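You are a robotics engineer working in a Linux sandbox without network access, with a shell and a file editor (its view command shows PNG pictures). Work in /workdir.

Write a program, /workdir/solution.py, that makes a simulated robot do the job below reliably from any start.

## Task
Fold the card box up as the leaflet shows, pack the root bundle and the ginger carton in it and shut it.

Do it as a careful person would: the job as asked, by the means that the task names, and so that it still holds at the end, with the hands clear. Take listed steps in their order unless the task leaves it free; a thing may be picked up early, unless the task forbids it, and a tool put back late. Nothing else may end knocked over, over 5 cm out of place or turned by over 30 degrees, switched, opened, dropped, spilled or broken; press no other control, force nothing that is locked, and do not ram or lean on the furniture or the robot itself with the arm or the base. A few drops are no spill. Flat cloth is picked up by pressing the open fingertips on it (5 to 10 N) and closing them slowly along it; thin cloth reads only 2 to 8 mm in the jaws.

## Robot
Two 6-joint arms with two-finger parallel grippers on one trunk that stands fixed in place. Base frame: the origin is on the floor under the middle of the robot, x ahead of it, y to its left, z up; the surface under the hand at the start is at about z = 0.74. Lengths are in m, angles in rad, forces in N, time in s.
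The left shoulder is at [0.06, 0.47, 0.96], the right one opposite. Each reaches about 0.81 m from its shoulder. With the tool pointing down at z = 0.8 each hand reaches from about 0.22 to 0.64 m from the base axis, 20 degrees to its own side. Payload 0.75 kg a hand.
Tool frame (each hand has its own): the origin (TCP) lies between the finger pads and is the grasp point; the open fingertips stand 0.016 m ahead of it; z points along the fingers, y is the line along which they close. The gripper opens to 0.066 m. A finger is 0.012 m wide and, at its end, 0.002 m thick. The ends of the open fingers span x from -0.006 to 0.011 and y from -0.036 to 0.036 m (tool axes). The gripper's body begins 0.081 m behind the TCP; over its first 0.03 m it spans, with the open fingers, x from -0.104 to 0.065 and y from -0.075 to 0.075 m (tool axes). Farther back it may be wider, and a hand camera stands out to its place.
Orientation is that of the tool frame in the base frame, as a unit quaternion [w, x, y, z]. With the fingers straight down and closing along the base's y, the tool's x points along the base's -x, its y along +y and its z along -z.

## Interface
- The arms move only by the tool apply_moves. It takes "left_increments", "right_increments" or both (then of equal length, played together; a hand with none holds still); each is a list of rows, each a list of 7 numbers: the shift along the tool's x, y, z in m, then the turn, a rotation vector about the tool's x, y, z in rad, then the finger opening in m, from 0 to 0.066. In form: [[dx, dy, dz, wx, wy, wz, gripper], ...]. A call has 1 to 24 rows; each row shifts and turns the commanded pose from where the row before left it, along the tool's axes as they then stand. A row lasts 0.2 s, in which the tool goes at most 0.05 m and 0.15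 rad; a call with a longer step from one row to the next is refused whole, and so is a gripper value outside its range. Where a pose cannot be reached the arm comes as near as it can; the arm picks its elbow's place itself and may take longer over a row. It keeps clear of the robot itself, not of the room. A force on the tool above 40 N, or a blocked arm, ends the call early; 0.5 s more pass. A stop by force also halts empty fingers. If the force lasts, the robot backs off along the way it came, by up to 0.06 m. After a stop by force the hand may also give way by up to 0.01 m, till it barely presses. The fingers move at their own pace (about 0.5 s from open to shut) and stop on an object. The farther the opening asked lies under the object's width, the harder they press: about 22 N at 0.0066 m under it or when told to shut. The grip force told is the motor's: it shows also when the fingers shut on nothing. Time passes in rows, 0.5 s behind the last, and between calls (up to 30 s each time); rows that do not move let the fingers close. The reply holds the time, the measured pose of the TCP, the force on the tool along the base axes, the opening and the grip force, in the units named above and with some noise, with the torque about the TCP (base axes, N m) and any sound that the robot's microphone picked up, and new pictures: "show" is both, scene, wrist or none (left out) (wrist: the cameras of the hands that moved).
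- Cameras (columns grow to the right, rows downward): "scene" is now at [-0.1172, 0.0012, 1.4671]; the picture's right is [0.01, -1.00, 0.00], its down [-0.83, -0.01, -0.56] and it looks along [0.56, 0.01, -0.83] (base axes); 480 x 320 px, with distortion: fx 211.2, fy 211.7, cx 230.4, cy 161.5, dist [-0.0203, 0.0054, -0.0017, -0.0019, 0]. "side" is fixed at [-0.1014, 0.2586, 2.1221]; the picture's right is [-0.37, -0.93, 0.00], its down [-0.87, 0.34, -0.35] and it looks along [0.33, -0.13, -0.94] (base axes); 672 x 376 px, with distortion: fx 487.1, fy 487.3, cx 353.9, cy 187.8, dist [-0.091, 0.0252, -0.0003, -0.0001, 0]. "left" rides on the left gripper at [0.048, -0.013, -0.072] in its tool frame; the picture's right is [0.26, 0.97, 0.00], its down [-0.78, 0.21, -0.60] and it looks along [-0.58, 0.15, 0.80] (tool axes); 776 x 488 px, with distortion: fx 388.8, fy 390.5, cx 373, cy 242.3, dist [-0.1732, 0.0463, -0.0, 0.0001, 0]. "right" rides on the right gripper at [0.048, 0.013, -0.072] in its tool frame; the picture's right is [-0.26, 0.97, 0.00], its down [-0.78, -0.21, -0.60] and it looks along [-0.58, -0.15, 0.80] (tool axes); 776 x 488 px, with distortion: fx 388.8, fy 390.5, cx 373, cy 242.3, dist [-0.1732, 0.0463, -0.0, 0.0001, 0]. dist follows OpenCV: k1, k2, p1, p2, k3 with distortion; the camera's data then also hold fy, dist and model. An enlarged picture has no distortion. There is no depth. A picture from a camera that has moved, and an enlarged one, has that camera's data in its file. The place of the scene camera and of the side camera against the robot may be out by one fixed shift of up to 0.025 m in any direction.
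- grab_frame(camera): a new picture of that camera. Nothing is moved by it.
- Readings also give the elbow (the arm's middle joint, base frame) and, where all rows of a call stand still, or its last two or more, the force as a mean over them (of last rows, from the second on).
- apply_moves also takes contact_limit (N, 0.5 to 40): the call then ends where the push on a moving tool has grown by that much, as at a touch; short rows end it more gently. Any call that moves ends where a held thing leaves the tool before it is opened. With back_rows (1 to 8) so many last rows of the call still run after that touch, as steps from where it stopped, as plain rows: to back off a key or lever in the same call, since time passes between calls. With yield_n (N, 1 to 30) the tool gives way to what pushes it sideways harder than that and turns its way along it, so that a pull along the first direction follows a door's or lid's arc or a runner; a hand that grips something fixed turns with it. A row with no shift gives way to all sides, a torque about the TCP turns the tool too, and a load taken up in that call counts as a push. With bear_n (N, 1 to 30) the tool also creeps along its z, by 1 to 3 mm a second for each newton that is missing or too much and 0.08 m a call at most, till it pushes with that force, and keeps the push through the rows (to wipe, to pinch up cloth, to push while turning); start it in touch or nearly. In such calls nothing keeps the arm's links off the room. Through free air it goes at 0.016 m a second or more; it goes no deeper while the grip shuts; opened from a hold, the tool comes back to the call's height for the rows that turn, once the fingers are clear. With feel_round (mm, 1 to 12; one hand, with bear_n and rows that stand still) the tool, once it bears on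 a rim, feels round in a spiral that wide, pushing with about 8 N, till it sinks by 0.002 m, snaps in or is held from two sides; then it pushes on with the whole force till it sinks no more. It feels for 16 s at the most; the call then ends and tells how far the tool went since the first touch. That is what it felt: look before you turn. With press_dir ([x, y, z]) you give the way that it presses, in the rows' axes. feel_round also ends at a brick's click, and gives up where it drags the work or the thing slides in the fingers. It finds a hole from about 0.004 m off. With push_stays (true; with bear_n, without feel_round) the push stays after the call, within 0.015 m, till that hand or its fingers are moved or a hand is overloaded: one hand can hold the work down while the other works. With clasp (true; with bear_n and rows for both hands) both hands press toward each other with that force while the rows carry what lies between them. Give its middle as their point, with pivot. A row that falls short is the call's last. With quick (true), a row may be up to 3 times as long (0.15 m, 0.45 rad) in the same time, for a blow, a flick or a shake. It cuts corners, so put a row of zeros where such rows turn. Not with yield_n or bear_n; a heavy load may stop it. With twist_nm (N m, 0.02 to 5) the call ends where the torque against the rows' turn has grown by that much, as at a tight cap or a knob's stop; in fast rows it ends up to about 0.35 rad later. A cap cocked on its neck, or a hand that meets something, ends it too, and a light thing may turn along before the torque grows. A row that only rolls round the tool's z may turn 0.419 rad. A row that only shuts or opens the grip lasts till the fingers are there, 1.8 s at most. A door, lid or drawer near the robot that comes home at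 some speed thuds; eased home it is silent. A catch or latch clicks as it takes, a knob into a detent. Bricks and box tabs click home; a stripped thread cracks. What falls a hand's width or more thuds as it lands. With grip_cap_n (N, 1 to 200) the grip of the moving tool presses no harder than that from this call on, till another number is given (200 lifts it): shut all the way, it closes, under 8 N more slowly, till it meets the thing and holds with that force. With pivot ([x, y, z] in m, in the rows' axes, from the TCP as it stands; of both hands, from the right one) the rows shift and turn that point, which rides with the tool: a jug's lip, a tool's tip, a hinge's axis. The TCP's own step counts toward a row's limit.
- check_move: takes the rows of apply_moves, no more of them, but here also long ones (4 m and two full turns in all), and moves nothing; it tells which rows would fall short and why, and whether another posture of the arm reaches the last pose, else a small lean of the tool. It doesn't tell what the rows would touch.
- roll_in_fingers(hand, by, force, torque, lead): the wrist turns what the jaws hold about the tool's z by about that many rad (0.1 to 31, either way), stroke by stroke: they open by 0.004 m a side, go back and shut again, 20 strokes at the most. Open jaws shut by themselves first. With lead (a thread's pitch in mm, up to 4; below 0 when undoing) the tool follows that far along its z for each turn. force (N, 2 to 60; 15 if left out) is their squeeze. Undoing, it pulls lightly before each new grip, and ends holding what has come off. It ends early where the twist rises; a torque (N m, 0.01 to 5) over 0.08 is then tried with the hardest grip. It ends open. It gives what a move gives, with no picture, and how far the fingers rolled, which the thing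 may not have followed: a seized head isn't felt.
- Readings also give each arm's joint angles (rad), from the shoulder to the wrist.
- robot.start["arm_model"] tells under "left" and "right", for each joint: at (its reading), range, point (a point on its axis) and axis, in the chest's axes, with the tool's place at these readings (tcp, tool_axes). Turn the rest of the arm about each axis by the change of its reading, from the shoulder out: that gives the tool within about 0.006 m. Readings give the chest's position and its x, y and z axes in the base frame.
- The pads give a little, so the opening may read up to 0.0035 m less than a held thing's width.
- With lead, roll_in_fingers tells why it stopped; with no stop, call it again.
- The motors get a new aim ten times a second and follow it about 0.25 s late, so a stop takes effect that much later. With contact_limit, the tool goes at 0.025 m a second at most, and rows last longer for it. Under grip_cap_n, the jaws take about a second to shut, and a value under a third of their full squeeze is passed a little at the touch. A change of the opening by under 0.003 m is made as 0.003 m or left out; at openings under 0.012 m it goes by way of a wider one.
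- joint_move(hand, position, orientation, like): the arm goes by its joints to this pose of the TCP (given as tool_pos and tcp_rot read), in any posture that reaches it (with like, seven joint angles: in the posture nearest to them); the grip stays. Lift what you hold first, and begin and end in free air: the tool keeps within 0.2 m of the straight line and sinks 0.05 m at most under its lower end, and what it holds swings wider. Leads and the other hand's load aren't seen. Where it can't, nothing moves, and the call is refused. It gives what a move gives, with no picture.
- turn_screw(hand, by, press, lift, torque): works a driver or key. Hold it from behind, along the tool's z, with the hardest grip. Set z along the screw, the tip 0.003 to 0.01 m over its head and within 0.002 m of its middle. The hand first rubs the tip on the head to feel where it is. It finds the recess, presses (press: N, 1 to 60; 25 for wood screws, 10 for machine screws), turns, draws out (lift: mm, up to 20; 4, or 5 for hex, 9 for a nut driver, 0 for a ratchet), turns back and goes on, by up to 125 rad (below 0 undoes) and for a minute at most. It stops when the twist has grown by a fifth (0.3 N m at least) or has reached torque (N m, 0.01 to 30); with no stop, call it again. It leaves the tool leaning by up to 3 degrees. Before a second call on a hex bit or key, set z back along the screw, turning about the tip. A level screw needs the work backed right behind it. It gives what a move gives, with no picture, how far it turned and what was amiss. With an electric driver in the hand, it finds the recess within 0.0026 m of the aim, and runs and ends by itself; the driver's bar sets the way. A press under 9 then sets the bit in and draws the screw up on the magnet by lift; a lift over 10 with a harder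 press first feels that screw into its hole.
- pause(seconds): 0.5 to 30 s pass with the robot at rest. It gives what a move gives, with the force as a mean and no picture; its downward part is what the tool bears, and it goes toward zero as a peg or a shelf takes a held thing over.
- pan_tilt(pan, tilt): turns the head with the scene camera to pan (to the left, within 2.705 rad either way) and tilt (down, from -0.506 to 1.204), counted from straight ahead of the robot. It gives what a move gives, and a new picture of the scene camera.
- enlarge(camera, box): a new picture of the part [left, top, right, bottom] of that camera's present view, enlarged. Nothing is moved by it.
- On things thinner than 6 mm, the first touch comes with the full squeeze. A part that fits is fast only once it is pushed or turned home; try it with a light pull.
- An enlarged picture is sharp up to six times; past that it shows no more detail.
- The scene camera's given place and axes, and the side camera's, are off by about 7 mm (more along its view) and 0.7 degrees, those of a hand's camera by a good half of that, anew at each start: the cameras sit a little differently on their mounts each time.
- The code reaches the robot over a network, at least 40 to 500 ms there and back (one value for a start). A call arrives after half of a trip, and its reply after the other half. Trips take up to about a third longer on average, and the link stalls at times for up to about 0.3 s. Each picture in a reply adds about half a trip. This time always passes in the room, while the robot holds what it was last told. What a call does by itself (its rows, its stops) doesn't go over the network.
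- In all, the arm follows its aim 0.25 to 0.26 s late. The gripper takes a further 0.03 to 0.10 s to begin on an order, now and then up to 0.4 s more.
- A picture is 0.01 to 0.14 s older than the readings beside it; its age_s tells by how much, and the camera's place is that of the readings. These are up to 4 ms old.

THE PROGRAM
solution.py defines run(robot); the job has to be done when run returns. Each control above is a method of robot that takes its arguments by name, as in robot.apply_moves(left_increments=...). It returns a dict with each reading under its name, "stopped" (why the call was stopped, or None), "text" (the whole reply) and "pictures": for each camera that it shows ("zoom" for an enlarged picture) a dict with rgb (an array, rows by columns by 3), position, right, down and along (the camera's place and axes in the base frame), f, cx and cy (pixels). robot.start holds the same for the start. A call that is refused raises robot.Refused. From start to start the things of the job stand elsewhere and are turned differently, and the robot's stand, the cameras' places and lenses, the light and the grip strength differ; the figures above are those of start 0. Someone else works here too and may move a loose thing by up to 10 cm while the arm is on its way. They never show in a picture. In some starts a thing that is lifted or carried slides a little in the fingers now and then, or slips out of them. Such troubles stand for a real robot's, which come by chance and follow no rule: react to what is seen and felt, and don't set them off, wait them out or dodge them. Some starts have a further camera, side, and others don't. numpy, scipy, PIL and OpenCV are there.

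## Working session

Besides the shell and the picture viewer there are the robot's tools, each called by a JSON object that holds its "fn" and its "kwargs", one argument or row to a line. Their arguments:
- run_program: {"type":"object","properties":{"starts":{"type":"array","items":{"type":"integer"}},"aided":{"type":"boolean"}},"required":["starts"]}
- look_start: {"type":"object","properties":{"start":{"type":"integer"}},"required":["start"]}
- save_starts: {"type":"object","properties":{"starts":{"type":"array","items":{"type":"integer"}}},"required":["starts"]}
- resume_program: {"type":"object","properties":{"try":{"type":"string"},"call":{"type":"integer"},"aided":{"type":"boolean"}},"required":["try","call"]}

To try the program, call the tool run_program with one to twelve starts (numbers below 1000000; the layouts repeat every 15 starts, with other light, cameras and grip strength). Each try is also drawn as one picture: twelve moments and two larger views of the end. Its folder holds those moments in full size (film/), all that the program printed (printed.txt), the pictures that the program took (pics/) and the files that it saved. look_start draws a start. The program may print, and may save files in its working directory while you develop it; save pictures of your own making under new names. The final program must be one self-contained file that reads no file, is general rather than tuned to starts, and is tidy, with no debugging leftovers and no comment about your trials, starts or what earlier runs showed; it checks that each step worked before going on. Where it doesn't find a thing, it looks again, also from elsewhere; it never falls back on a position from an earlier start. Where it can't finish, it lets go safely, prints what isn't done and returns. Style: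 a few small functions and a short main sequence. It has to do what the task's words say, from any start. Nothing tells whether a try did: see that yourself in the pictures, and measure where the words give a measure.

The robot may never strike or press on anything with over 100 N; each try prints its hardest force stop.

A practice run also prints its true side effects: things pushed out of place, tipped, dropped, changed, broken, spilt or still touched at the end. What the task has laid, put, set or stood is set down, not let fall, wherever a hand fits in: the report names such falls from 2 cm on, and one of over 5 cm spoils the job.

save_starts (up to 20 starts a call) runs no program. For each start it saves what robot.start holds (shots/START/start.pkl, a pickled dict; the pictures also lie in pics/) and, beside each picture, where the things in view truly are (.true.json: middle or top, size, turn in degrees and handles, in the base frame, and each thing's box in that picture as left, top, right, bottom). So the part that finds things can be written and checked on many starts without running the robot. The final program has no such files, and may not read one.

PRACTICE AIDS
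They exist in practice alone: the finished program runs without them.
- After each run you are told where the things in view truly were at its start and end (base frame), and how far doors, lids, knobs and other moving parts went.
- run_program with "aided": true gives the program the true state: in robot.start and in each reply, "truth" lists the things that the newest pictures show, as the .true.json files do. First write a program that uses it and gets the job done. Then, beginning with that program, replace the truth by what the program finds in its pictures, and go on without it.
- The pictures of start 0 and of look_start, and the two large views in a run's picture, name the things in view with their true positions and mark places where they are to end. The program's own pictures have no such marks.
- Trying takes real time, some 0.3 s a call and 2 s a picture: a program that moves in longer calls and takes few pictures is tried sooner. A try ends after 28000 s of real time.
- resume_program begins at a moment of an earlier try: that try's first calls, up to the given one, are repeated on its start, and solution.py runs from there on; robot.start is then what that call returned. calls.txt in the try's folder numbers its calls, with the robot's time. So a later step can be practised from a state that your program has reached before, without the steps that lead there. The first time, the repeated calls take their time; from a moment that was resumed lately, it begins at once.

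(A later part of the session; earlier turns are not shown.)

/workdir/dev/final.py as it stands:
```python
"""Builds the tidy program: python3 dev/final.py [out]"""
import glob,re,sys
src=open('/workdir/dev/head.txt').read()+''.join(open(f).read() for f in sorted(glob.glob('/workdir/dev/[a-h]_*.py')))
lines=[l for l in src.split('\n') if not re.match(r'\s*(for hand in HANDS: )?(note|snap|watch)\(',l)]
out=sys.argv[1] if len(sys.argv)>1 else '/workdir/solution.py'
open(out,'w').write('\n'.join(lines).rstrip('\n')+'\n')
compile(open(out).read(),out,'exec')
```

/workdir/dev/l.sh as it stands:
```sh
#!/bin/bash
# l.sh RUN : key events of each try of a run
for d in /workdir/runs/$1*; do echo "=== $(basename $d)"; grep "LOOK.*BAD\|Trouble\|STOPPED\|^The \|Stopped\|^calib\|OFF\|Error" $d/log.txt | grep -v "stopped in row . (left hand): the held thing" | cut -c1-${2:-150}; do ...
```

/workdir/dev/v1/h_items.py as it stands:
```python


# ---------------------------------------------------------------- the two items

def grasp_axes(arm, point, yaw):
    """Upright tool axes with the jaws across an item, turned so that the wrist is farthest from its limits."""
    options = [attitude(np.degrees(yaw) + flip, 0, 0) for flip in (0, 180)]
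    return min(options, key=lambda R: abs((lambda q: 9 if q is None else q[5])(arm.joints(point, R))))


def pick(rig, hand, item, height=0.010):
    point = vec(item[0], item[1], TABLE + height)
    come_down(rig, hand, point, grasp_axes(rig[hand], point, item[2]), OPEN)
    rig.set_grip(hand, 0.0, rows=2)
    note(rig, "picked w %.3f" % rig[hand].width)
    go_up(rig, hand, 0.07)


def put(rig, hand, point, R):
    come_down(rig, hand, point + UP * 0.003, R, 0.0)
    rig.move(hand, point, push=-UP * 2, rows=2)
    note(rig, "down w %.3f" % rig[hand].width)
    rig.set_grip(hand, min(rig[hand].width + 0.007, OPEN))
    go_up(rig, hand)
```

```bash
cd /workdir; grep -B14 -A12 "does not go" runs/062_start135/log.txt | cut -c1-260; echo; dev/l.sh 062; cat dev/h_items.py
```

```text
back #368 r err [ 3.1  2.1 -2.8] F [11. 15.  1.] w 65.9 lid=11 rbe=89 bw=86
back #369 r err [ 1.8  1.7 -3. ] F [11. 17.  2.] w 65.9 lid=34 bw=90
CHECKPOINT back_wall call 375
  t None
pinched #380 l err [ 0.1  1.2 -0.1] F [ 3. -3.  6.] w 1.9 rbe=88 bw=46 lbe=90 lid=17
carried #382 l err [-1.5  0.4 -0.1] F [14. 12.  3.] w 1.9 
item [ 0.3395 -0.4907 -3.0739] seen [array([ 0.3412, -0.4907, -3.0407])] #391  
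bare 0.00 #394  
item w 0.048 z 0.008 #396  
item w 0.048 z 0.021 #397  
item off -0.014 #398  
item w 0.048 z 0.054 #399  ls=92 bw=43 lid=16
item w 0.048 z 0.020 #400  bw=42
item down #401 r err [-0.4 -3.4  8. ] F [-12.  10.  21.] w 48.3 
Trouble: the item does not go into the box
INBOX #410 [0.362 0.07 ] 92.0 root b [424.   8.  10.] -14 ginger [-219.    8.    9.] -1
labels {'left': np.float32(0.00030837755), 'right': np.float32(0.0)} #411  
pinched #416 l err [ 1.   1.7 -1.5] F [-5. -2.  7.] w 1.9 
carried #417 l err [-0.2  1.2 -0.6] F [15. 10.  3.] w 1.9 
item [ 0.3598 -0.1519  3.1223] seen [array([ 0.3618, -0.1507, -3.1264])] #426  
bare 0.00 #429  
item w 0.048 z 0.008 #431  
item w 0.048 z 0.022 #432  
item off 0.002 #433  
item w 0.048 z 0.035 #434  
item down #435 r err [-1.6  1.7  2.8] F [-4.  1. 11.] w 48.3 
INBOX #441 [0.364 0.003] 91.0 root b [490.  16.  10.] -13 ginger [-35.  11.  12.] -1

=== 062_start120
calibration 8 [0.7 0.5 0.6 0.6 1.9 1.2 1.  0.9 0.6 0.7 0.7 0.9 1.5 0.7 1.2 0.8] #41  
OFF [-3.1624 -2.379   0.    ] -0.5527141915358121
LOOK #457 survey BAD [ 0.439 -0.     1.588] [ 1.  -0.3 -0.7] back=90(90) lid=60(60) wing+=88(88) wing-=87(93)
The box is folded, packed and shut.
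=== 062_start126
calibration 8 [0.6 0.8 0.7 0.7 1.3 0.9 0.9 0.9 0.3 0.9 0.9 0.9 0.8 0.8 0.4 0.9] #41  
OFF [-2.4016  1.2538  0.    ] 0.2925921450653555
The box is folded, packed and shut.
=== 062_start130
calibration 7 [1.4 1.5 0.7 1.6 2.  2.1 0.8 0.9 1.2 1.3 0.8 0.9 0.4 3.1 1.3] #41  
OFF [-0.0363  1.1959  0.    ] 0.6335334383760675
The box is folded, packed and shut.
=== 062_start131
calibration 8 [0.5 1.7 1.2 1.4 1.  1.3 1.3 0.9 1.  1.1 0.8 0.7 1.  0.8 1.  1. ] #41  
OFF [2.5029 2.699  0.    ] -0.08039338223992357
The box is folded, packed and shut.
=== 062_start132
calibration 8 [1.1 1.4 1.5 1.2 2.5 1.1 0.8 0.4 0.9 0.8 2.1 0.5 0.7 0.9 0.6 1.1] #41  
OFF [ 1.7882 -4.0691  0.    ] -0.8869143460461881
LOOK #447 survey BAD [0.437 0.002 1.553] [-0.3 -0.9 -0.6] lid=93(86)
The box is folded, packed and shut.
=== 062_start133
calibration 7 [1.1 1.  5.8 2.4 0.7 0.8 2.3 1.8 1.9 0.9 0.7 1.  0.6 2.1 2. ] #41  
OFF [5.6598 1.4128 0.    ] 0.6193187959306667
   STOPPED 129 stopped in row 1 (left hand): the force on the tool passed its limit at 40 N (the readings are from after the stop); the commanded pose
Trouble: stopped in row 1 (left hand): the force on the tool passed its limit at 40 N (the readings are from after the stop); the commanded pose is no
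The side- stands at only 5 degrees.
LOOK #453 survey BAD [ 0.437 -0.004  1.588] [0.9 1.7 0.7] back=90(90) lid=60(61) wing+=88(90) wing-=87(95)
The box is folded, packed and shut.
=== 062_start134
calibration 7 [0.6 1.1 1.  0.6 0.6 0.6 0.9 0.7 0.4 1.  0.6 0.5 0.8 0.8] #37  
OFF [ 5.5414 -1.3314  0.    ] 0.02122331347590202
LOOK #465 survey BAD [0.444 0.003 1.588] [-0.4 -0.5 -0.5] lid=93(86)
The box is folded, packed and shut.
=== 062_start135
calibration 8 [0.8 1.2 0.7 0.8 1.5 1.  1.1 0.7 0.5 0.9 0.6 0.5 0.5 1.2 0.6 0.4] #41  
OFF [-3.5489 -2.2141  0.    ] -0.7121849155194502
Trouble: the item does not go into the box
LOOK #499 survey BAD [ 0.441 -0.001  1.588] [ 0.9 -1.3 -0.2] lid=93(86)
The box is folded, packed and shut.
=== 062_start136
calibration 7 [0.6 0.5 1.2 0.6 0.7 0.6 0.6 0.6 1.2 0.6 0.7 0.6 0.5 0.6 0.8] #41  
OFF [-4.5818 -0.7858  0.    ] -0.14179036011603466
Trouble: the item is no longer under the fingers
LOOK #462 survey BAD [0.444 0.003 1.553] [-0.3  0.1 -0.2] lid=93(84)
The box is folded, packed and shut.
=== 062_start137
calibration 7 [0.8 1.1 0.5 1.1 0.5 0.8 1.4 0.9 0.5 1.1 0.6 0.9 0.9 0.7 1.3] #41  
OFF [-1.1703  2.2641  0.    ] 0.7246446927974511
The box is folded, packed and shut.
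=== 062_start138
calibration 7 [0.7 0.2 0.7 1.  1.1 0.9 0.5 0.7 0.5 0.8 0.6 0.5 0.9 1.  1. ] #41  
OFF [0.7072 0.7461 0.    ] -0.2113940603053297
LOOK #443 survey BAD [0.435 0.001 1.588] [ 1.4 -1.  -0.3] back=90(89) lid=61(62) wing+=88(88) wing-=87(94)
The box is folded, packed and shut.
=== 062_start139
calibration 7 [1.1 1.  1.9 0.9 0.6 1.2 0.8 0.6 0.7 1.3 0.8 0.9 1.1 2.3 1.1] #39  
OFF [1.4016 6.1338 0.    ] 0.6738229892292029
The box is folded, packed and shut.


# ---------------------------------------------------------------- the two items

ITEM_GRIP = 0.008           # height of the fingertips over an item's foot
PLACES_ASIDE = (0.34, 0.49), (0.27, 0.56), (0.4, 0.56)


def hand_for(item, others):
    """The hand on an item's side; near the middle, the one that the other item leaves free."""
    return "left" if item[1] > np.clip(sum(pose[1] for pose in others), -0.1, 0.1) else "right"


def grasp_axes(arm, point, yaw):
    """Tool axes with the jaws across an item: as upright as the reach allows, and clear of the leaflet."""
    x, y, _ = point - shoulder(arm.hand)
    lean = turn(unit(vec(y, -x, 0)) * np.clip((np.hypot(x, y) - 0.55) * 6, 0, 0.7))

    def cost(R):
        q = arm.joints(point, R)
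        return (99 if q is None else abs(q[5])) + 200 * intrusion(point, R)

    return min((lean @ attitude(np.degrees(yaw) + flip, 0, 0) for flip in (0, 180)), key=cost)


def find_items(rig, box, count):
    """Poses of so many items on the table."""
    park(rig)
    items = []
    for view in overviews(rig):
        for item in search_items(view, box, vec(0.4, 0)):
            if all(np.linalg.norm((item - known)[:2]) > 0.06 for known in items):
                items.append(item)
        if len(items) >= count:
            break
    return items[:count]


def take(rig, hand, box, item):
    """Look at an item from close by, and pick it up where it lies then."""
    point = vec(item[0], item[1], TABLE + ITEM_GRIP)
    x, y, _ = point - shoulder(hand)
    rig.travel(hand, *look_pose(rig[hand], point, np.degrees(np.arctan2(y, x)), 0, 0, 0.23), OPEN)
    seen = search_items(hand_view(rig, hand)[0], box, item)
    seen = [pose for pose in seen if np.linalg.norm((pose - item)[:2]) < 0.03]
    note(rig, "item %s seen %s" % (item, seen))
    if not seen:
        raise Failed("the item is no longer where it was")
    point[:2] = seen[0][:2]
    come_down(rig, hand, point + UP * 0.035, grasp_axes(rig[hand], point, seen[0][2]), OPEN)
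    view = hand_view(rig, hand)[0]
    bare = (view.card_or_table() < 0) * (1 - view.things_and_labels()[1])
    note(rig, "bare %.2f" % sample(bare, view.project(placed(seen[0], LABEL))).mean())
    if sample(bare, view.project(placed(seen[0], LABEL))).mean() > 0.4:
        raise Failed("the item is no longer under the fingers")
    rig.move(hand, point, step=0.009)
    if rig[hand].pose()[0][2] > point[2] + 0.0055:
        raise Failed("a finger has come down on the item")
    rig.set_grip(hand, 0.0, rows=3)
    check_item(rig, hand)


def check_item(rig, hand):
    note(rig, "item w %.3f z %.3f" % (rig[hand].width, rig[hand].pose()[0][2] - TABLE))
    if not 0.04 < rig[hand].width < 0.056:
        raise Failed("the item is not in the %s hand" % hand)


def off_centre(rig, hand):
    """How far the held item's middle lies from the fingers, going by where its far end shows against the table."""
    view, (tip, R), ways = hand_view(rig, hand)[0], rig[hand].pose(), np.arange(0, 0.12, 0.001)
    top = tip + np.array([[(-x, y, ITEM_GRIP - 0.02) for y in np.linspace(-0.014, 0.014, 5)] for x in ways]) @ R.T
    shown = sample(view.things_and_labels()[0], view.project(top)).mean(1)
    note(rig, "item off %.3f" % (ways[np.cumsum(shown + 0.2).argmax()] - 0.05))
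    return abs(ways[np.cumsum(shown + 0.2).argmax()] - 0.05)


@contextlib.contextmanager
def holding(rig, hand, box, item):
    """Pick an item up. In the end, and at any trouble, it is set down before the fingers open."""
    take(rig, hand, box, item)
    arm = rig[hand]
    try:
        yield arm.aim
    finally:
        if arm.width > 0.04:
            rig.move(hand, vec(*arm.aim[0][:2], TABLE + CARD + ITEM_GRIP + 0.001), step=0.012)
            note(rig, "item down", hand, box)
            rig.set_grip(hand, arm.width + 0.006)
        go_up(rig, hand)


def carry_item(rig, hand, *poses):
    """Take the held item through some poses, and see that it has come along."""
    path = []
    for tip, R in poses:
        path += rig[hand].line(tip, R, start=path[-1] if path else None)
        path += path[-1:]
    rig.follow({hand: path})
    check_item(rig, hand)


def out_of_the_way(item):
    return abs(item[1]) > 0.44 and item[0] > 0.26


def set_aside(rig, box, item, others):
    """Put an item where the folding has no need of the table."""
    hand = hand_for(item, others)
    lift = UP * (0.03 if any(pose[1] * SIDE[hand] > 0.1 for pose in others) else 0.013)
    with holding(rig, hand, box, item) as (tip, R):
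        spots = [vec(x + 0.15 * np.hypot(*R[:2, 2]), y * SIDE[hand], tip[2]) for x, y in PLACES_ASIDE]
        spot = max(spots, key=lambda spot: min([0.12] + [np.linalg.norm((spot - pose)[:2]) for pose in others]))
        swing = np.subtract(*(np.arctan2(*(p - shoulder(hand))[1::-1]) for p in (spot, tip)))
        carry_item(rig, hand, (tip + lift, R), (spot + lift, about(2, swing) @ R))


def clear_table(rig, box):
    """Move both items out to the sides."""
    for _ in range(7):
        items = sorted(find_items(rig, box, 2), key=lambda item: (out_of_the_way(item), -abs(item[1])))
        if len(items) < 2:
            raise Failed("only %d of the two items can be seen" % len(items))
        if out_of_the_way(items[0]):
            return
        attempt(rig, set_aside, box, items[0], items[1:])
    raise Failed("the items could not be put aside")


def put_in(rig, box, item, free):
    """Lay an item into a free half of the box. With the first, the hand leans away from the wall and so gets it
    far enough out to leave room for the fingers beside the second."""
    hand, along = hand_for(item, []), facing(box, 180, 0)
    out, lean = SIDE[hand if hand in free else free[0]] * (vec(33, -10) if len(free) == 2 else vec(26.5, 0))
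    place, leaning = box.at(out, 4, 1.5) + UP * ITEM_GRIP, turn(box.frame("base")[0][:, 1] * np.radians(lean)) @ along
    beside = box.at(150 * SIDE[hand], 0, 20)
    over = [(beside, along), (beside + UP * 0.05, along), (place + UP * 0.06, leaning)]
    with holding(rig, hand, box, item) as (tip, R):
        carry_item(rig, hand, (tip + UP * 0.013, R), over[0])
        if off_centre(rig, hand) > 0.015:
            raise Failed("the item does not sit squarely in the fingers")
        carry_item(rig, hand, *over[1:], (place + UP * 0.026, leaning))
        if rig[hand].pose()[0][2] > place[2] + 0.038:
            carry_item(rig, hand, *over[::-1])
            raise Failed("the item does not go into the box")


def packed(rig, box):
    """The halves of the box in which a label is seen from above."""
    rig.travel("left", *look_pose(rig["left"], box.at(0, -15, 22), -90, 0, 0, 0.3), OPEN)
    view = hand_view(rig, "left")[0]
    park(rig)
    labels = view.things_and_labels()[1]
    shares = {half: sample(labels, view.project(placed(box.pose, LABEL + vec(31 * SIDE[half], 4, 3) / 1000))).mean()
              for half in HANDS}
    note(rig, "labels %s" % shares)
    return [half for half in shares if shares[half] > 0.3]


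def pack(rig, box):
    """Put both items into the box."""
    free = list(HANDS)
    for _ in range(7):
        survey(rig, box)
        if not attempt(rig, keep_at, box, PACKING, "left", "+", -10, 0):
            continue
        items = find_items(rig, box, len(free))
        if not items:
            break
        attempt(rig, put_in, box, items[0], free)
        park(rig)
        free = sorted(set(HANDS) - set(packed(rig, box)))
        if not free:
            return
    raise Failed("%d of the two items did not get into the box" % len(free))
```

```bash
cd /workdir; python3 dev/final.py; wc solution.py; grep -n "note(\|watch(\|snap(\|pickle\|open(\|truth" solution.py; awk 'length>120' solution.py | head; python3 -m pyflakes solution.py 2>&1 | head; sed -n 1,520p solution.py
```

```text
 1805 11111 83957 solution.py
python3.13: No module named pyflakes
"""Fold the card box as its leaflet shows, pack the root bundle and the ginger carton, and shut the lid.

The flat blank first serves as a measure by which both arms and the cameras are calibrated. After that, each crease
is folded by one hand while the other holds the box. A model of the folding box is fitted to the head camera's
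picture after every step, and a step that has not come out right is done again. STEPS, at the end, gives the order.
"""
import contextlib
import functools
import itertools

import numpy as np
import cv2
from scipy import ndimage
from scipy.optimize import least_squares
from scipy.spatial.transform import Rotation

HANDS = ("left", "right")
SIDE = {"left": 1.0, "right": -1.0}
TABLE = 0.74
CARD = 0.003
UP = np.array([0.0, 0.0, 1.0])


class Failed(Exception):
    """A step of the job could not be completed."""


class Slipped(Failed):
    """The robot felt a held thing give way between the fingers."""


# ---------------------------------------------------------------- geometry

def vec(*values):
    return np.array(values, float)


def unit(v):
    return v / np.linalg.norm(v, axis=-1, keepdims=True)


def turn(rotvec):
    return cv2.Rodrigues(np.asarray(rotvec, float))[0]


def rotvec(R):
    return Rotation.from_matrix(R).as_rotvec()


def about(axis, angle):
    c, s = np.cos(angle), np.sin(angle)
    if axis == 0:
        return np.array([[1, 0, 0], [0, c, -s], [0, s, c]])
    if axis == 1:
        return np.array([[c, 0, s], [0, 1, 0], [-s, 0, c]])
    return np.array([[c, -s, 0], [s, c, 0], [0, 0, 1]])


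def wrap(angle):
    return (angle + np.pi) % (2 * np.pi) - np.pi


def attitude(heading, tilt, roll):
    """Tool axes: fingers tilted from straight down towards a heading, then rolled (degrees)."""
    heading, tilt, roll = np.radians([heading, tilt, roll])
    return about(2, heading) @ about(1, -tilt) @ about(2, roll) @ np.diag([-1.0, 1.0, -1.0])


# ---------------------------------------------------------------- arm kinematics

UPPER_ARM, UPPER_BEND, FOREARM, WRIST_TO_TCP, TIP = 0.3059, 0.1961, 0.3, 0.1997, 0.016
TOOL_AT_ZERO = np.array([[0.0, 0, 1], [0, 1, 0], [-1, 0, 0]])
JOINT_RANGE = np.array([[-3.05, 3.05], [-1.81, 1.22], [0.04, 3.1], [-3.05, 3.05], [-1.83, 2.19], [-3.05, 3.05]])


def shoulder(hand):
    return vec(0.06, 0.47 * SIDE[hand], 0.96)


def chain(hand, q):
    """Elbow, wrist, TCP, tool axes and joint axes for six joint angles."""
    s = SIDE[hand]
    waist = about(2, -s * q[0])
    elbow = shoulder(hand) + waist @ vec(np.sin(q[1] + UPPER_BEND), 0, np.cos(q[1] + UPPER_BEND)) * UPPER_ARM
    fore = waist @ about(1, q[1] + q[2] - np.pi / 2) @ about(0, -s * q[3])
    wrist = elbow + fore[:, 0] * FOREARM
    R = fore @ about(1, q[4]) @ about(0, -s * q[5]) @ TOOL_AT_ZERO
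    axes = np.array([-s * UP, waist[:, 1], waist[:, 1], -s * fore[:, 0], fore[:, 1], -s * R[:, 2]])
    return elbow, wrist, wrist + R[:, 2] * WRIST_TO_TCP, R, axes


def forward(hand, q):
    return chain(hand, q)[2:4]


def jacobian(hand, q):
    elbow, wrist, tcp, R, axes = chain(hand, q)
    points = np.array([shoulder(hand), shoulder(hand), elbow, wrist, wrist, wrist])
    return np.cross(axes, tcp + R[:, 2] * TIP - points).T


def inverse(hand, p, R, near=None):
    """Joint angles for a TCP pose, in the posture nearest to `near`; None where it is out of reach."""
    s = SIDE[hand]
    d = p - R[:, 2] * WRIST_TO_TCP - shoulder(hand)
    azimuth, out, span = np.arctan2(d[1], d[0]), np.hypot(d[0], d[1]), np.linalg.norm(d)
    if not 0.1 < span < UPPER_ARM + FOREARM - 0.002:
        return None
    lean = np.arctan2(out, d[2]) - np.arccos((UPPER_ARM ** 2 + span ** 2 - FOREARM ** 2) / (2 * UPPER_ARM * span))
    pitch = np.arctan2(UPPER_ARM * np.cos(lean) - d[2], out - UPPER_ARM * np.sin(lean))
    M = (about(2, azimuth) @ about(1, pitch)).T @ R @ TOOL_AT_ZERO.T
    bend = np.arccos(np.clip(M[0, 0], -1, 1))
    roll, spin = np.arctan2(M[1, 0], -M[2, 0]), np.arctan2(M[0, 1], M[0, 2])
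    arm = [-s * azimuth, lean - UPPER_BEND, pitch + np.pi / 2 - lean + UPPER_BEND]
    postures = [vec(*arm, wrap(flip - s * roll), sign * bend, wrap(flip - s * spin))
                for flip, sign in ((0, 1), (np.pi, -1))]
    if near is None:
        return postures[0]
    return min(postures, key=lambda q: np.abs(q - near)[3:].sum())


def in_range(q, margin=0.0):
    return q is not None and bool(np.all(q > JOINT_RANGE[:, 0] + margin) and np.all(q < JOINT_RANGE[:, 1] - margin))


# ---------------------------------------------------------------- motion

OPEN = 0.066
PLAY_MIDDLE = vec(-0.0005, 0.0225, 0.005, 0.0, 0.0, 0.0)
PLAY_HALF = vec(0.003, 0.0175, 0.0075, 0.003, 0.004, 0.003)
JOINT_STIFFNESS = vec(150, 190, 350, 50, 100, 10)
SAG = 0.004                 # how far a hand sinks when a stop makes its measured pose the commanded one
WORK_MIDDLE = vec(0.35, 0.0, 0.8)


def true_tcp(hand, q, errors):
    """The TCP's true pose at these joint readings."""
    p, R = forward(hand, q + errors[:6])
    tilt = turn([*errors[15:], 0])
    return tilt @ (p - WORK_MIDDLE) + WORK_MIDDLE + errors[6:9], tilt @ R


class Arm:
    """One arm: its calibration, its readings and the pose that it was last told."""

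    def __init__(self, hand, reply):
        self.hand = hand
        self.errors = np.zeros(17)      # joint offsets, base shift, camera shift, camera turn, base tilt
        self.read(reply)
        self.told = forward(hand, self.q)
        self.sense = np.zeros(6)        # the way that each joint last ran
        self.grip = self.width
        self.aim = self.pose()
        self.push = np.zeros(3)
        self.halted = True              # whether the pose that it was last told is only a guess

    def read(self, reply):
        w, x, y, z = reply[self.hand + "_tcp_rot"]
        joints = np.array(reply[self.hand + "_joint angles"])[[0, 1, 3, 4, 5, 6]]
        fine = inverse(self.hand, np.array(reply[self.hand + "_tool_pos"]),
                       Rotation.from_quat([x, y, z, w]).as_matrix(), joints)
        self.q = fine if fine is not None and np.abs(fine - joints).max() < 0.02 else joints
        self.width = reply[self.hand + "_gripper_width"]
        self.force = np.array(reply[self.hand + "_ft_force"])

    def pose(self):
        """Where the middle between the fingertips truly is, and the tool's axes."""
        p, R = true_tcp(self.hand, self.q, self.errors)
        return p + R[:, 2] * TIP, R

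    def lower(self, by):
        """Have the next moves run so much lower, till the arm next goes by its joints."""
        self.told, self.halted = (self.told[0] + UP * by, self.told[1]), True

    def joints(self, tip, R, near=None):
        """The joint readings at which the fingertips truly have this pose."""
        near = None if near is None else near + self.errors[:6]
        back = turn([*self.errors[15:], 0]).T
        p = back @ (tip - R[:, 2] * TIP - self.errors[6:9] - WORK_MIDDLE) + WORK_MIDDLE
        q = inverse(self.hand, p, back @ R, near)
        return q - self.errors[:6] if in_range(q) else None

    def commands(self, path):
        """Poses to command so that the tips follow a path, allowing for the play in the joints."""
        last, result = self.q, []
        for tip, R, grip, push in path:
            q = self.joints(tip, R, last)
            if q is None:
                raise Failed("the %s hand cannot reach %s" % (self.hand, np.round(tip, 3)))
            self.sense = np.clip(self.sense + (q - last) / 0.0015, -1, 1)
            load = jacobian(self.hand, q).T @ push / JOINT_STIFFNESS
            result.append((*forward(self.hand, q - PLAY_MIDDLE + PLAY_HALF * self.sense + load), grip))
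            last = q
        return result

    def swing(self, tip, R, grip):
        """A straight path on which the hand turns the way that its joints allow; empty where there is none."""
        start, end = self.joints(*self.aim, self.q), self.joints(tip, R)
        if start is None or end is None:
            return []
        n = int(max(np.linalg.norm(tip - self.aim[0]) / 0.04, np.linalg.norm(rotvec(R.T @ self.aim[1])) / 0.12,
                    np.abs(end - start)[3:].max() / 0.2)) + 1
        path, q = [], start
        for t in np.arange(1, n + 1) / n:
            pose = self.aim[0] + (tip - self.aim[0]) * t, true_tcp(self.hand, start + (end - start) * t, self.errors)[1]
            last, q = q, self.joints(*pose, q)
            if not in_range(q, 0.03) or np.abs(q - last).max() > 0.5 or q[4] < 0.15:
                return []
            path.append((*pose, grip, np.zeros(3)))
        return path

    def line(self, tip, R=None, grip=None, push=(0, 0, 0), step=0.02, rows=1, start=None):
        """A straight path from the last aim."""
        tip0, R0, _, push0 = start or (*self.aim, self.grip, self.push)
        R = R0 if R is None else R
        grip = (start[2] if start else self.grip) if grip is None else grip
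        w = rotvec(R0.T @ R)
        n = int(max(rows, np.ceil(np.linalg.norm(tip - tip0) / step), np.ceil(np.linalg.norm(w) / 0.11)))
        return [(tip0 + (tip - tip0) * t, R0 @ turn(w * t), grip, push0 + (np.array(push) - push0) * t)
                for t in np.arange(1, n + 1) / n]


def increments(start, poses, parts):
    """Rows for apply_moves; the step to each pose is cut into so many parts."""
    (p, R), rows = start, []
    for (p1, R1, grip), n in zip(poses, parts):
        shift, w = (p1 - p) / n, rotvec(R.T @ R1) / n
        for i in range(n):
            rows.append([*map(float, (R @ turn(w * i)).T @ shift), *map(float, w), float(np.clip(grip, 0, OPEN))])
        p, R = p1, R1
    return rows


def parts_needed(start, poses):
    poses = [start] + poses
    return [int(max(np.linalg.norm(b[0] - a[0]) / 0.048, np.linalg.norm(rotvec(a[1].T @ b[1])) / 0.145)) + 1
            for a, b in zip(poses, poses[1:])]


class Rig:
    """Both arms, moved by the true places of their fingertips."""

    def __init__(self, robot):
        self.robot = robot
        self.reply = robot.start
        self.arms = {hand: Arm(hand, robot.start) for hand in HANDS}
        self.scene = None       # the head camera, once it is known where it is
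        self.clicks = 0

    def __getitem__(self, hand):
        return self.arms[hand]

    def call(self, control, **arguments):
        try:
            self.reply = getattr(self.robot, control)(**arguments)
        except self.robot.Refused as refusal:
            raise Failed(str(refusal)) from refusal
        if "left_tool_pos" in self.reply:
            for arm in self.arms.values():
                arm.read(self.reply)
        self.clicks += sum(line.count("click") for line in self.reply["text"].splitlines() if "heard" in line)
        return self.reply

    def jump(self, hand, tip, R, near=None):
        """Go through free air by the joints."""
        arm = self[hand]
        q = arm.joints(np.array(tip), R, near)
        if q is None:
            raise Failed("the %s hand cannot reach %s" % (hand, np.round(tip, 3)))
        p, told = forward(hand, q - PLAY_MIDDLE)
        x, y, z, w = Rotation.from_matrix(told).as_quat()
        self.call("joint_move", hand=hand, position=p.tolist(), orientation=[w, x, y, z],
                  like=np.insert(q, 2, 0.0).tolist())
        arm.told, arm.aim, arm.push = (p, told), (np.array(tip, float), R), np.zeros(3)
        arm.sense, arm.halted = np.clip((q - arm.q) / PLAY_HALF, -1, 1), False

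    def follow(self, paths, **options):
        """Play a path for one hand or both. A stop ends it, and sets both hands' aims to where they are."""
        n = max(map(len, paths.values()))
        paths = {hand: path + path[-1:] * (n - len(path)) for hand, path in paths.items()}
        poses = {hand: self[hand].commands(path) for hand, path in paths.items()}
        parts = np.max([parts_needed(self[hand].told, poses[hand]) for hand in paths], axis=0)
        rows = {hand: increments(self[hand].told, poses[hand], parts) for hand in paths}
        for hand, path in paths.items():
            arm = self[hand]
            arm.told, arm.aim, arm.grip, arm.push = poses[hand][-1][:2], path[-1][:2], path[-1][2], path[-1][3]
        for first in range(0, parts.sum(), 24):
            chunk = {hand + "_increments": rows[hand][first:first + 24] for hand in paths}
            if self.call("apply_moves", **chunk, **options)["stopped"]:
                for hand, arm in self.arms.items():
                    arm.told, arm.aim, arm.push, arm.halted = forward(hand, arm.q), arm.pose(), np.zeros(3), True
                raise (Slipped if "held thing" in self.reply["stopped"] else Failed)(self.reply["stopped"])

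    def move(self, hand, tip, R=None, **how):
        self.follow({hand: self[hand].line(np.array(tip, float), R, **how)})

    def travel(self, hand, tip, R, grip=None):
        """Go through free air, in a straight line where the arm can."""
        arm = self[hand]
        tip, grip = np.array(tip, float), arm.grip if grip is None else grip
        changed, path = grip != arm.grip, [] if arm.halted else arm.swing(tip, R, grip)
        if path:
            self.follow({hand: path})
        if not path or np.linalg.norm(arm.pose()[0] - tip) > 0.006:
            self.jump(hand, tip, R)
        if changed and abs(arm.width - grip) > 0.003:
            self.set_grip(hand, grip)

    def set_grip(self, hand, grip, rows=1, **options):
        self[hand].grip = grip
        self.call("apply_moves", **{hand + "_increments": [[0.0] * 6 + [float(grip)]] * rows}, **options)


def come_down(rig, hand, tip, R, grip, box=None):
    """Come over a place, set the fingers and sink to it; a box that is given is first seen to be still there."""
    rig.travel(hand, vec(tip[0], tip[1], max(TABLE + 0.085, tip[2] + 0.02)), R, grip)
    if box:
        confirm(rig, box)
    rig.move(hand, tip, grip=grip, step=0.015)


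def go_up(rig, hand, height=0.09):
    tip = rig[hand].aim[0]
    rig.move(hand, vec(tip[0], tip[1], max(tip[2], TABLE + height)), step=0.015)


def wait(rig, seconds):
    rig.call("pause", seconds=float(np.clip(seconds, 0.5, 30)))


def park(rig, hands=HANDS):
    """Take the hands out of the head camera's view."""
    if not any(attempt(rig, go_aside, hands) for _ in range(3)):
        raise Failed("the hands cannot get clear")


def go_aside(rig, hands):
    """Go up, out to the side and then to the resting place."""
    places, upright = {hand: vec(0.27, 0.5 * SIDE[hand], 1.02) for hand in hands}, attitude(0, 0, 0)
    paths = {}
    for hand in hands:
        arm = rig[hand]
        x, y, z = arm.aim[0]
        if z < TABLE + 0.2 and y * SIDE[hand] < 0.24:
            paths[hand] = arm.line(vec(x, y, max(z, TABLE + 0.1)), step=0.015)
            aside = vec(min(x, 0.36), 0.25 * SIDE[hand], max(z, TABLE + 0.15))
            paths[hand] += arm.line(aside, step=0.04, start=paths[hand][-1])
        elif z < TABLE + 0.1:
            paths[hand] = arm.line(vec(x, y, TABLE + 0.1), step=0.015)
    if paths:
        rig.follow(paths)
    away = [hand for hand in hands if np.linalg.norm(rig[hand].pose()[0] - places[hand]) > 0.03]
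    paths = {hand: rig[hand].swing(places[hand], upright, rig[hand].grip) for hand in away if not rig[hand].halted}
    if any(paths.values()):
        rig.follow({hand: path for hand, path in paths.items() if path})
    for hand in away:
        if np.linalg.norm(rig[hand].pose()[0] - places[hand]) > 0.03:
            rig.jump(hand, places[hand], upright)


def withdraw(rig):
    """Let go of whatever the fingers hold or press on, and draw them out backwards."""
    for hand in HANDS:
        arm = rig[hand]
        with contextlib.suppress(Failed):
            rig.set_grip(hand, min(arm.width + 0.012, OPEN), grip_cap_n=200)
            tip, R = arm.pose()
            if tip[2] < TABLE + 0.2:
                rig.move(hand, tip - R[:, 2] * 0.04, R, step=0.01)


def attempt(rig, action, *arguments):
    """Try something once; if it goes wrong, get the hands free."""
    try:
        action(rig, *arguments)
        return True
    except Failed as trouble:
        print("Trouble:", trouble)
        withdraw(rig)
        return False


# ---------------------------------------------------------------- cameras

TABLE_COLOUR = vec(100, 122, 137)


class View:
    """A picture with its camera's pose and lens."""

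    def __init__(self, picture, position=None, axes=None):
        self.picture = picture
        self.position = np.array(picture["position"]) if position is None else position
        self.axes = np.stack([picture[k] for k in ("right", "down", "along")], 1) if axes is None else axes
        self.focal = vec(picture["f"], picture.get("fy", picture["f"]))
        self.centre = vec(picture["cx"], picture["cy"])
        self.dist = np.array(picture.get("dist", np.zeros(5)), float)
        self.scale = self.focal[0] / np.linalg.norm(self.position - WORK_MIDDLE) / 1000       # pixels to a millimetre

    def rgb(self):
        """The picture without its colour cast and at a set brightness, going by the blue table in it."""
        colours = cv2.blur(self.picture["rgb"], (5, 5))[::4, ::4].reshape(-1, 3) + 1.0
        colours = colours[colours[:, 2] >= 0.6 * np.percentile(colours[:, 2], 80)]
        cold = np.log(colours[:, 2] / colours[:, 0])
        gain = TABLE_COLOUR / np.median(colours[cold > np.percentile(cold, 93) - 0.2], 0)
        return np.float32(self.picture["rgb"] * np.clip(gain / gain[1], 0.82, 1.22) * np.clip(gain[1], 0.6, 1.7))

    def moved(self, x):
        return View(self.picture, self.position + x[:3], turn(x[3:6]) @ self.axes)

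    def project(self, points):
        d = (points - self.position) @ self.axes
        x, y = np.clip(d[..., :2] / np.maximum(d[..., 2:], 1e-3), -2, 2).T
        k1, k2, p1, p2, k3 = self.dist
        r2 = x * x + y * y
        gain = 1 + r2 * (k1 + r2 * (k2 + r2 * k3))
        bent = np.stack([x * gain + 2 * p1 * x * y + p2 * (r2 + 2 * x * x),
                         y * gain + 2 * p2 * x * y + p1 * (r2 + 2 * y * y)]).T
        return bent * self.focal + self.centre

    def card_or_table(self):
        """+1 where the picture shows brown card, -1 where it shows the blue table, else 0."""
        r, g, b = cv2.GaussianBlur(self.rgb, (0, 0), 0.8).transpose(2, 0, 1)
        warm = (r - b) / (r + g + b + 30)
        brown = (warm > 0.05) & (r > 1.02 * g) & (r > 45)
        card = np.percentile(np.append(warm[brown], 0.1), 60)
        return np.float32(brown & (warm > 0.55 * card)) - ((warm < -0.035) & (b > 45))

    def things_and_labels(self):
        """From -1 for the table to +1 for whatever lies on it (0 for the dark arms), and the mask of white labels."""
        r, _, b = self.rgb.transpose(2, 0, 1) / TABLE_COLOUR[2]
        things = np.clip((r - 0.6 * b - 0.45) / 0.15, -1, 1) * (np.maximum(r, b) > 0.5)
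        return np.float32(things), np.float32((b > 1.03) & (r > 1.1))

    def card_level(self):
        return cv2.GaussianBlur(self.rgb[..., 0] - 0.6 * self.rgb[..., 2], (0, 0), 0.7)


def sample(image, pixels):
    return ndimage.map_coordinates(image, [pixels[..., 1], pixels[..., 0]], order=1)


# ---------------------------------------------------------------- the flat blank

HALF_OUTLINE = [
    (0, -178.3), (24, -178.3), (26, -181.4), (58, -181.4), (60, -178.3), (71.1, -178.3), (74.1, -131.3),
    (74.1, -126.2), (78, -126.2), (78, -82), (76.5, -74.4), (80.1, -74.4), (80.1, -134), (113, -134), (123, -114),
    (123, -74.4), (124.6, -74.4), (124.6, 74.4), (122.8, 74.4), (122.8, 108.7), (112.8, 128.8), (79.8, 128.8),
    (79.8, 74.4), (76.7, 74.4), (76.7, 125.8), (73.2, 125.8), (73.2, 131.5), (80, 133), (88, 138), (96, 147),
    (104, 159), (112.3, 175), (112.3, 245.7), (73.2, 260.9), (73.2, 268.5), (67.3, 268.5), (55.8, 307.5), (0, 307.5)]
OUTLINE = np.array(HALF_OUTLINE + [(-x, y) for x, y in HALF_OUTLINE[-2:0:-1]]) / 1000
SLOTS = [np.array([(s * 24, -72.6), (s * 24, -68.2), (s * 60, -68.2), (s * 60, -72.6)][::s]) / 1000 for s in (1, -1)]


def edge_points(polygons, step=0.004):
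    """Points along the edges of flat polygons, and the outward normals there."""
    points, normals = [], []
    for polygon in polygons:
        for a, b in zip(polygon, np.roll(polygon, -1, 0)):
            length = np.linalg.norm(b - a)
            if length >= 0.008:
                d = (b - a) / length
                for t in np.linspace(0.002, length - 0.002, int((length - 0.004) / step) + 2)[1:-1]:
                    points.append([*(a + d * t), 0.0])
                    normals.append([d[1], -d[0], 0.0])
    return np.array(points), np.array(normals)


EDGE, EDGE_NORMAL = edge_points([OUTLINE] + SLOTS)
EDGE_IS_OUTER = np.array([cv2.pointPolygonTest(np.float32(OUTLINE * 1000), tuple(p[:2] * 1000), True) < -6
                          for p in EDGE + EDGE_NORMAL * 0.01])


def placed(pose, points, z=TABLE):
    """Points of the box's own frame in the base frame, for a box pose (x, y, yaw)."""
    return np.asarray(points) @ about(2, pose[2]).T + vec(pose[0], pose[1], z)


def nearest_edges(level, pixels, outward, reach, usable=None):
    """Where the card's level drops most steeply along each outward line, and whether that is a clear edge."""
    steps = np.arange(-reach - 1, reach + 1.01, 0.5)
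    lines = pixels[:, None] + outward[:, None] * steps[:, None]
    profile = sample(level, lines)
    drop = profile[:, :-2] - profile[:, 2:]
    k, i = np.clip(drop.argmax(1), 1, drop.shape[1] - 2), np.arange(len(pixels))
    a, b, c = drop[i, k - 1], drop[i, k], drop[i, k + 1]
    offset = steps[k + 1] + 0.5 * np.clip(0.5 * (a - c) / np.minimum(a - 2 * b + c, -1e-6), -1, 1)
    return pixels + outward * offset[:, None], (b > 7) & (usable is None or sample(usable, lines).min(1) > 0.99)


def fit_outline(view, projector, x, spread, usable, coarse=True):
    """Fit parameters x, by which projector(x, points) draws the flat blank, to its outline in a picture."""
    start, colours, level = x.copy(), view.card_or_table() * usable, view.card_level()
    rim, out = EDGE[EDGE_IS_OUTER][::2], EDGE_NORMAL[EDGE_IS_OUTER][::2]
    for width in (0.012, 0.005) if coarse else ():
        blurred = cv2.GaussianBlur(colours, (0, 0), max(1000 * width * min(view.scale * 0.7, 1), 1))
        probes, sign = np.r_[rim - out * width, rim + out * width], np.repeat([1, -1], len(rim))
        x = least_squares(lambda x: np.r_[1 - sample(blurred, projector(x, probes)) * sign, (x - start) / spread],
                          x, x_scale=spread, max_nfev=30).x
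    for reach in (8, 4, 2.5):
        pixels = projector(x, EDGE)
        along = unit(projector(x, EDGE + np.cross(EDGE_NORMAL, UP) * 0.001) - pixels + 1e-9)
        outward = np.c_[along[:, 1], -along[:, 0]]
        outward *= np.sign(((projector(x, EDGE + EDGE_NORMAL * 0.001) - pixels) * outward).sum(1))[:, None]
        found, good = nearest_edges(level, pixels, outward, reach, usable)
        good &= EDGE_IS_OUTER | (reach < 5)
        fit = least_squares(lambda x: np.r_[((projector(x, EDGE[good]) - found[good]) * outward[good]).sum(1),
                                            0.3 * (x - start) / spread],
                            x, loss="cauchy", f_scale=reach / 4, x_scale=spread)
        x = fit.x
    return x, int((np.abs(fit.fun[:-len(x)]) < 0.8).sum()), fit.jac


def not_fingers(view):
    """Mask of a hand camera's picture without the dark fingers."""
    dark = np.uint8(cv2.GaussianBlur(view.rgb, (0, 0), 1.5).max(2) < 55)
    return 1 - np.float32(cv2.dilate(cv2.morphologyEx(dark, cv2.MORPH_OPEN, np.ones((11, 11))), np.ones((9, 9))))
```

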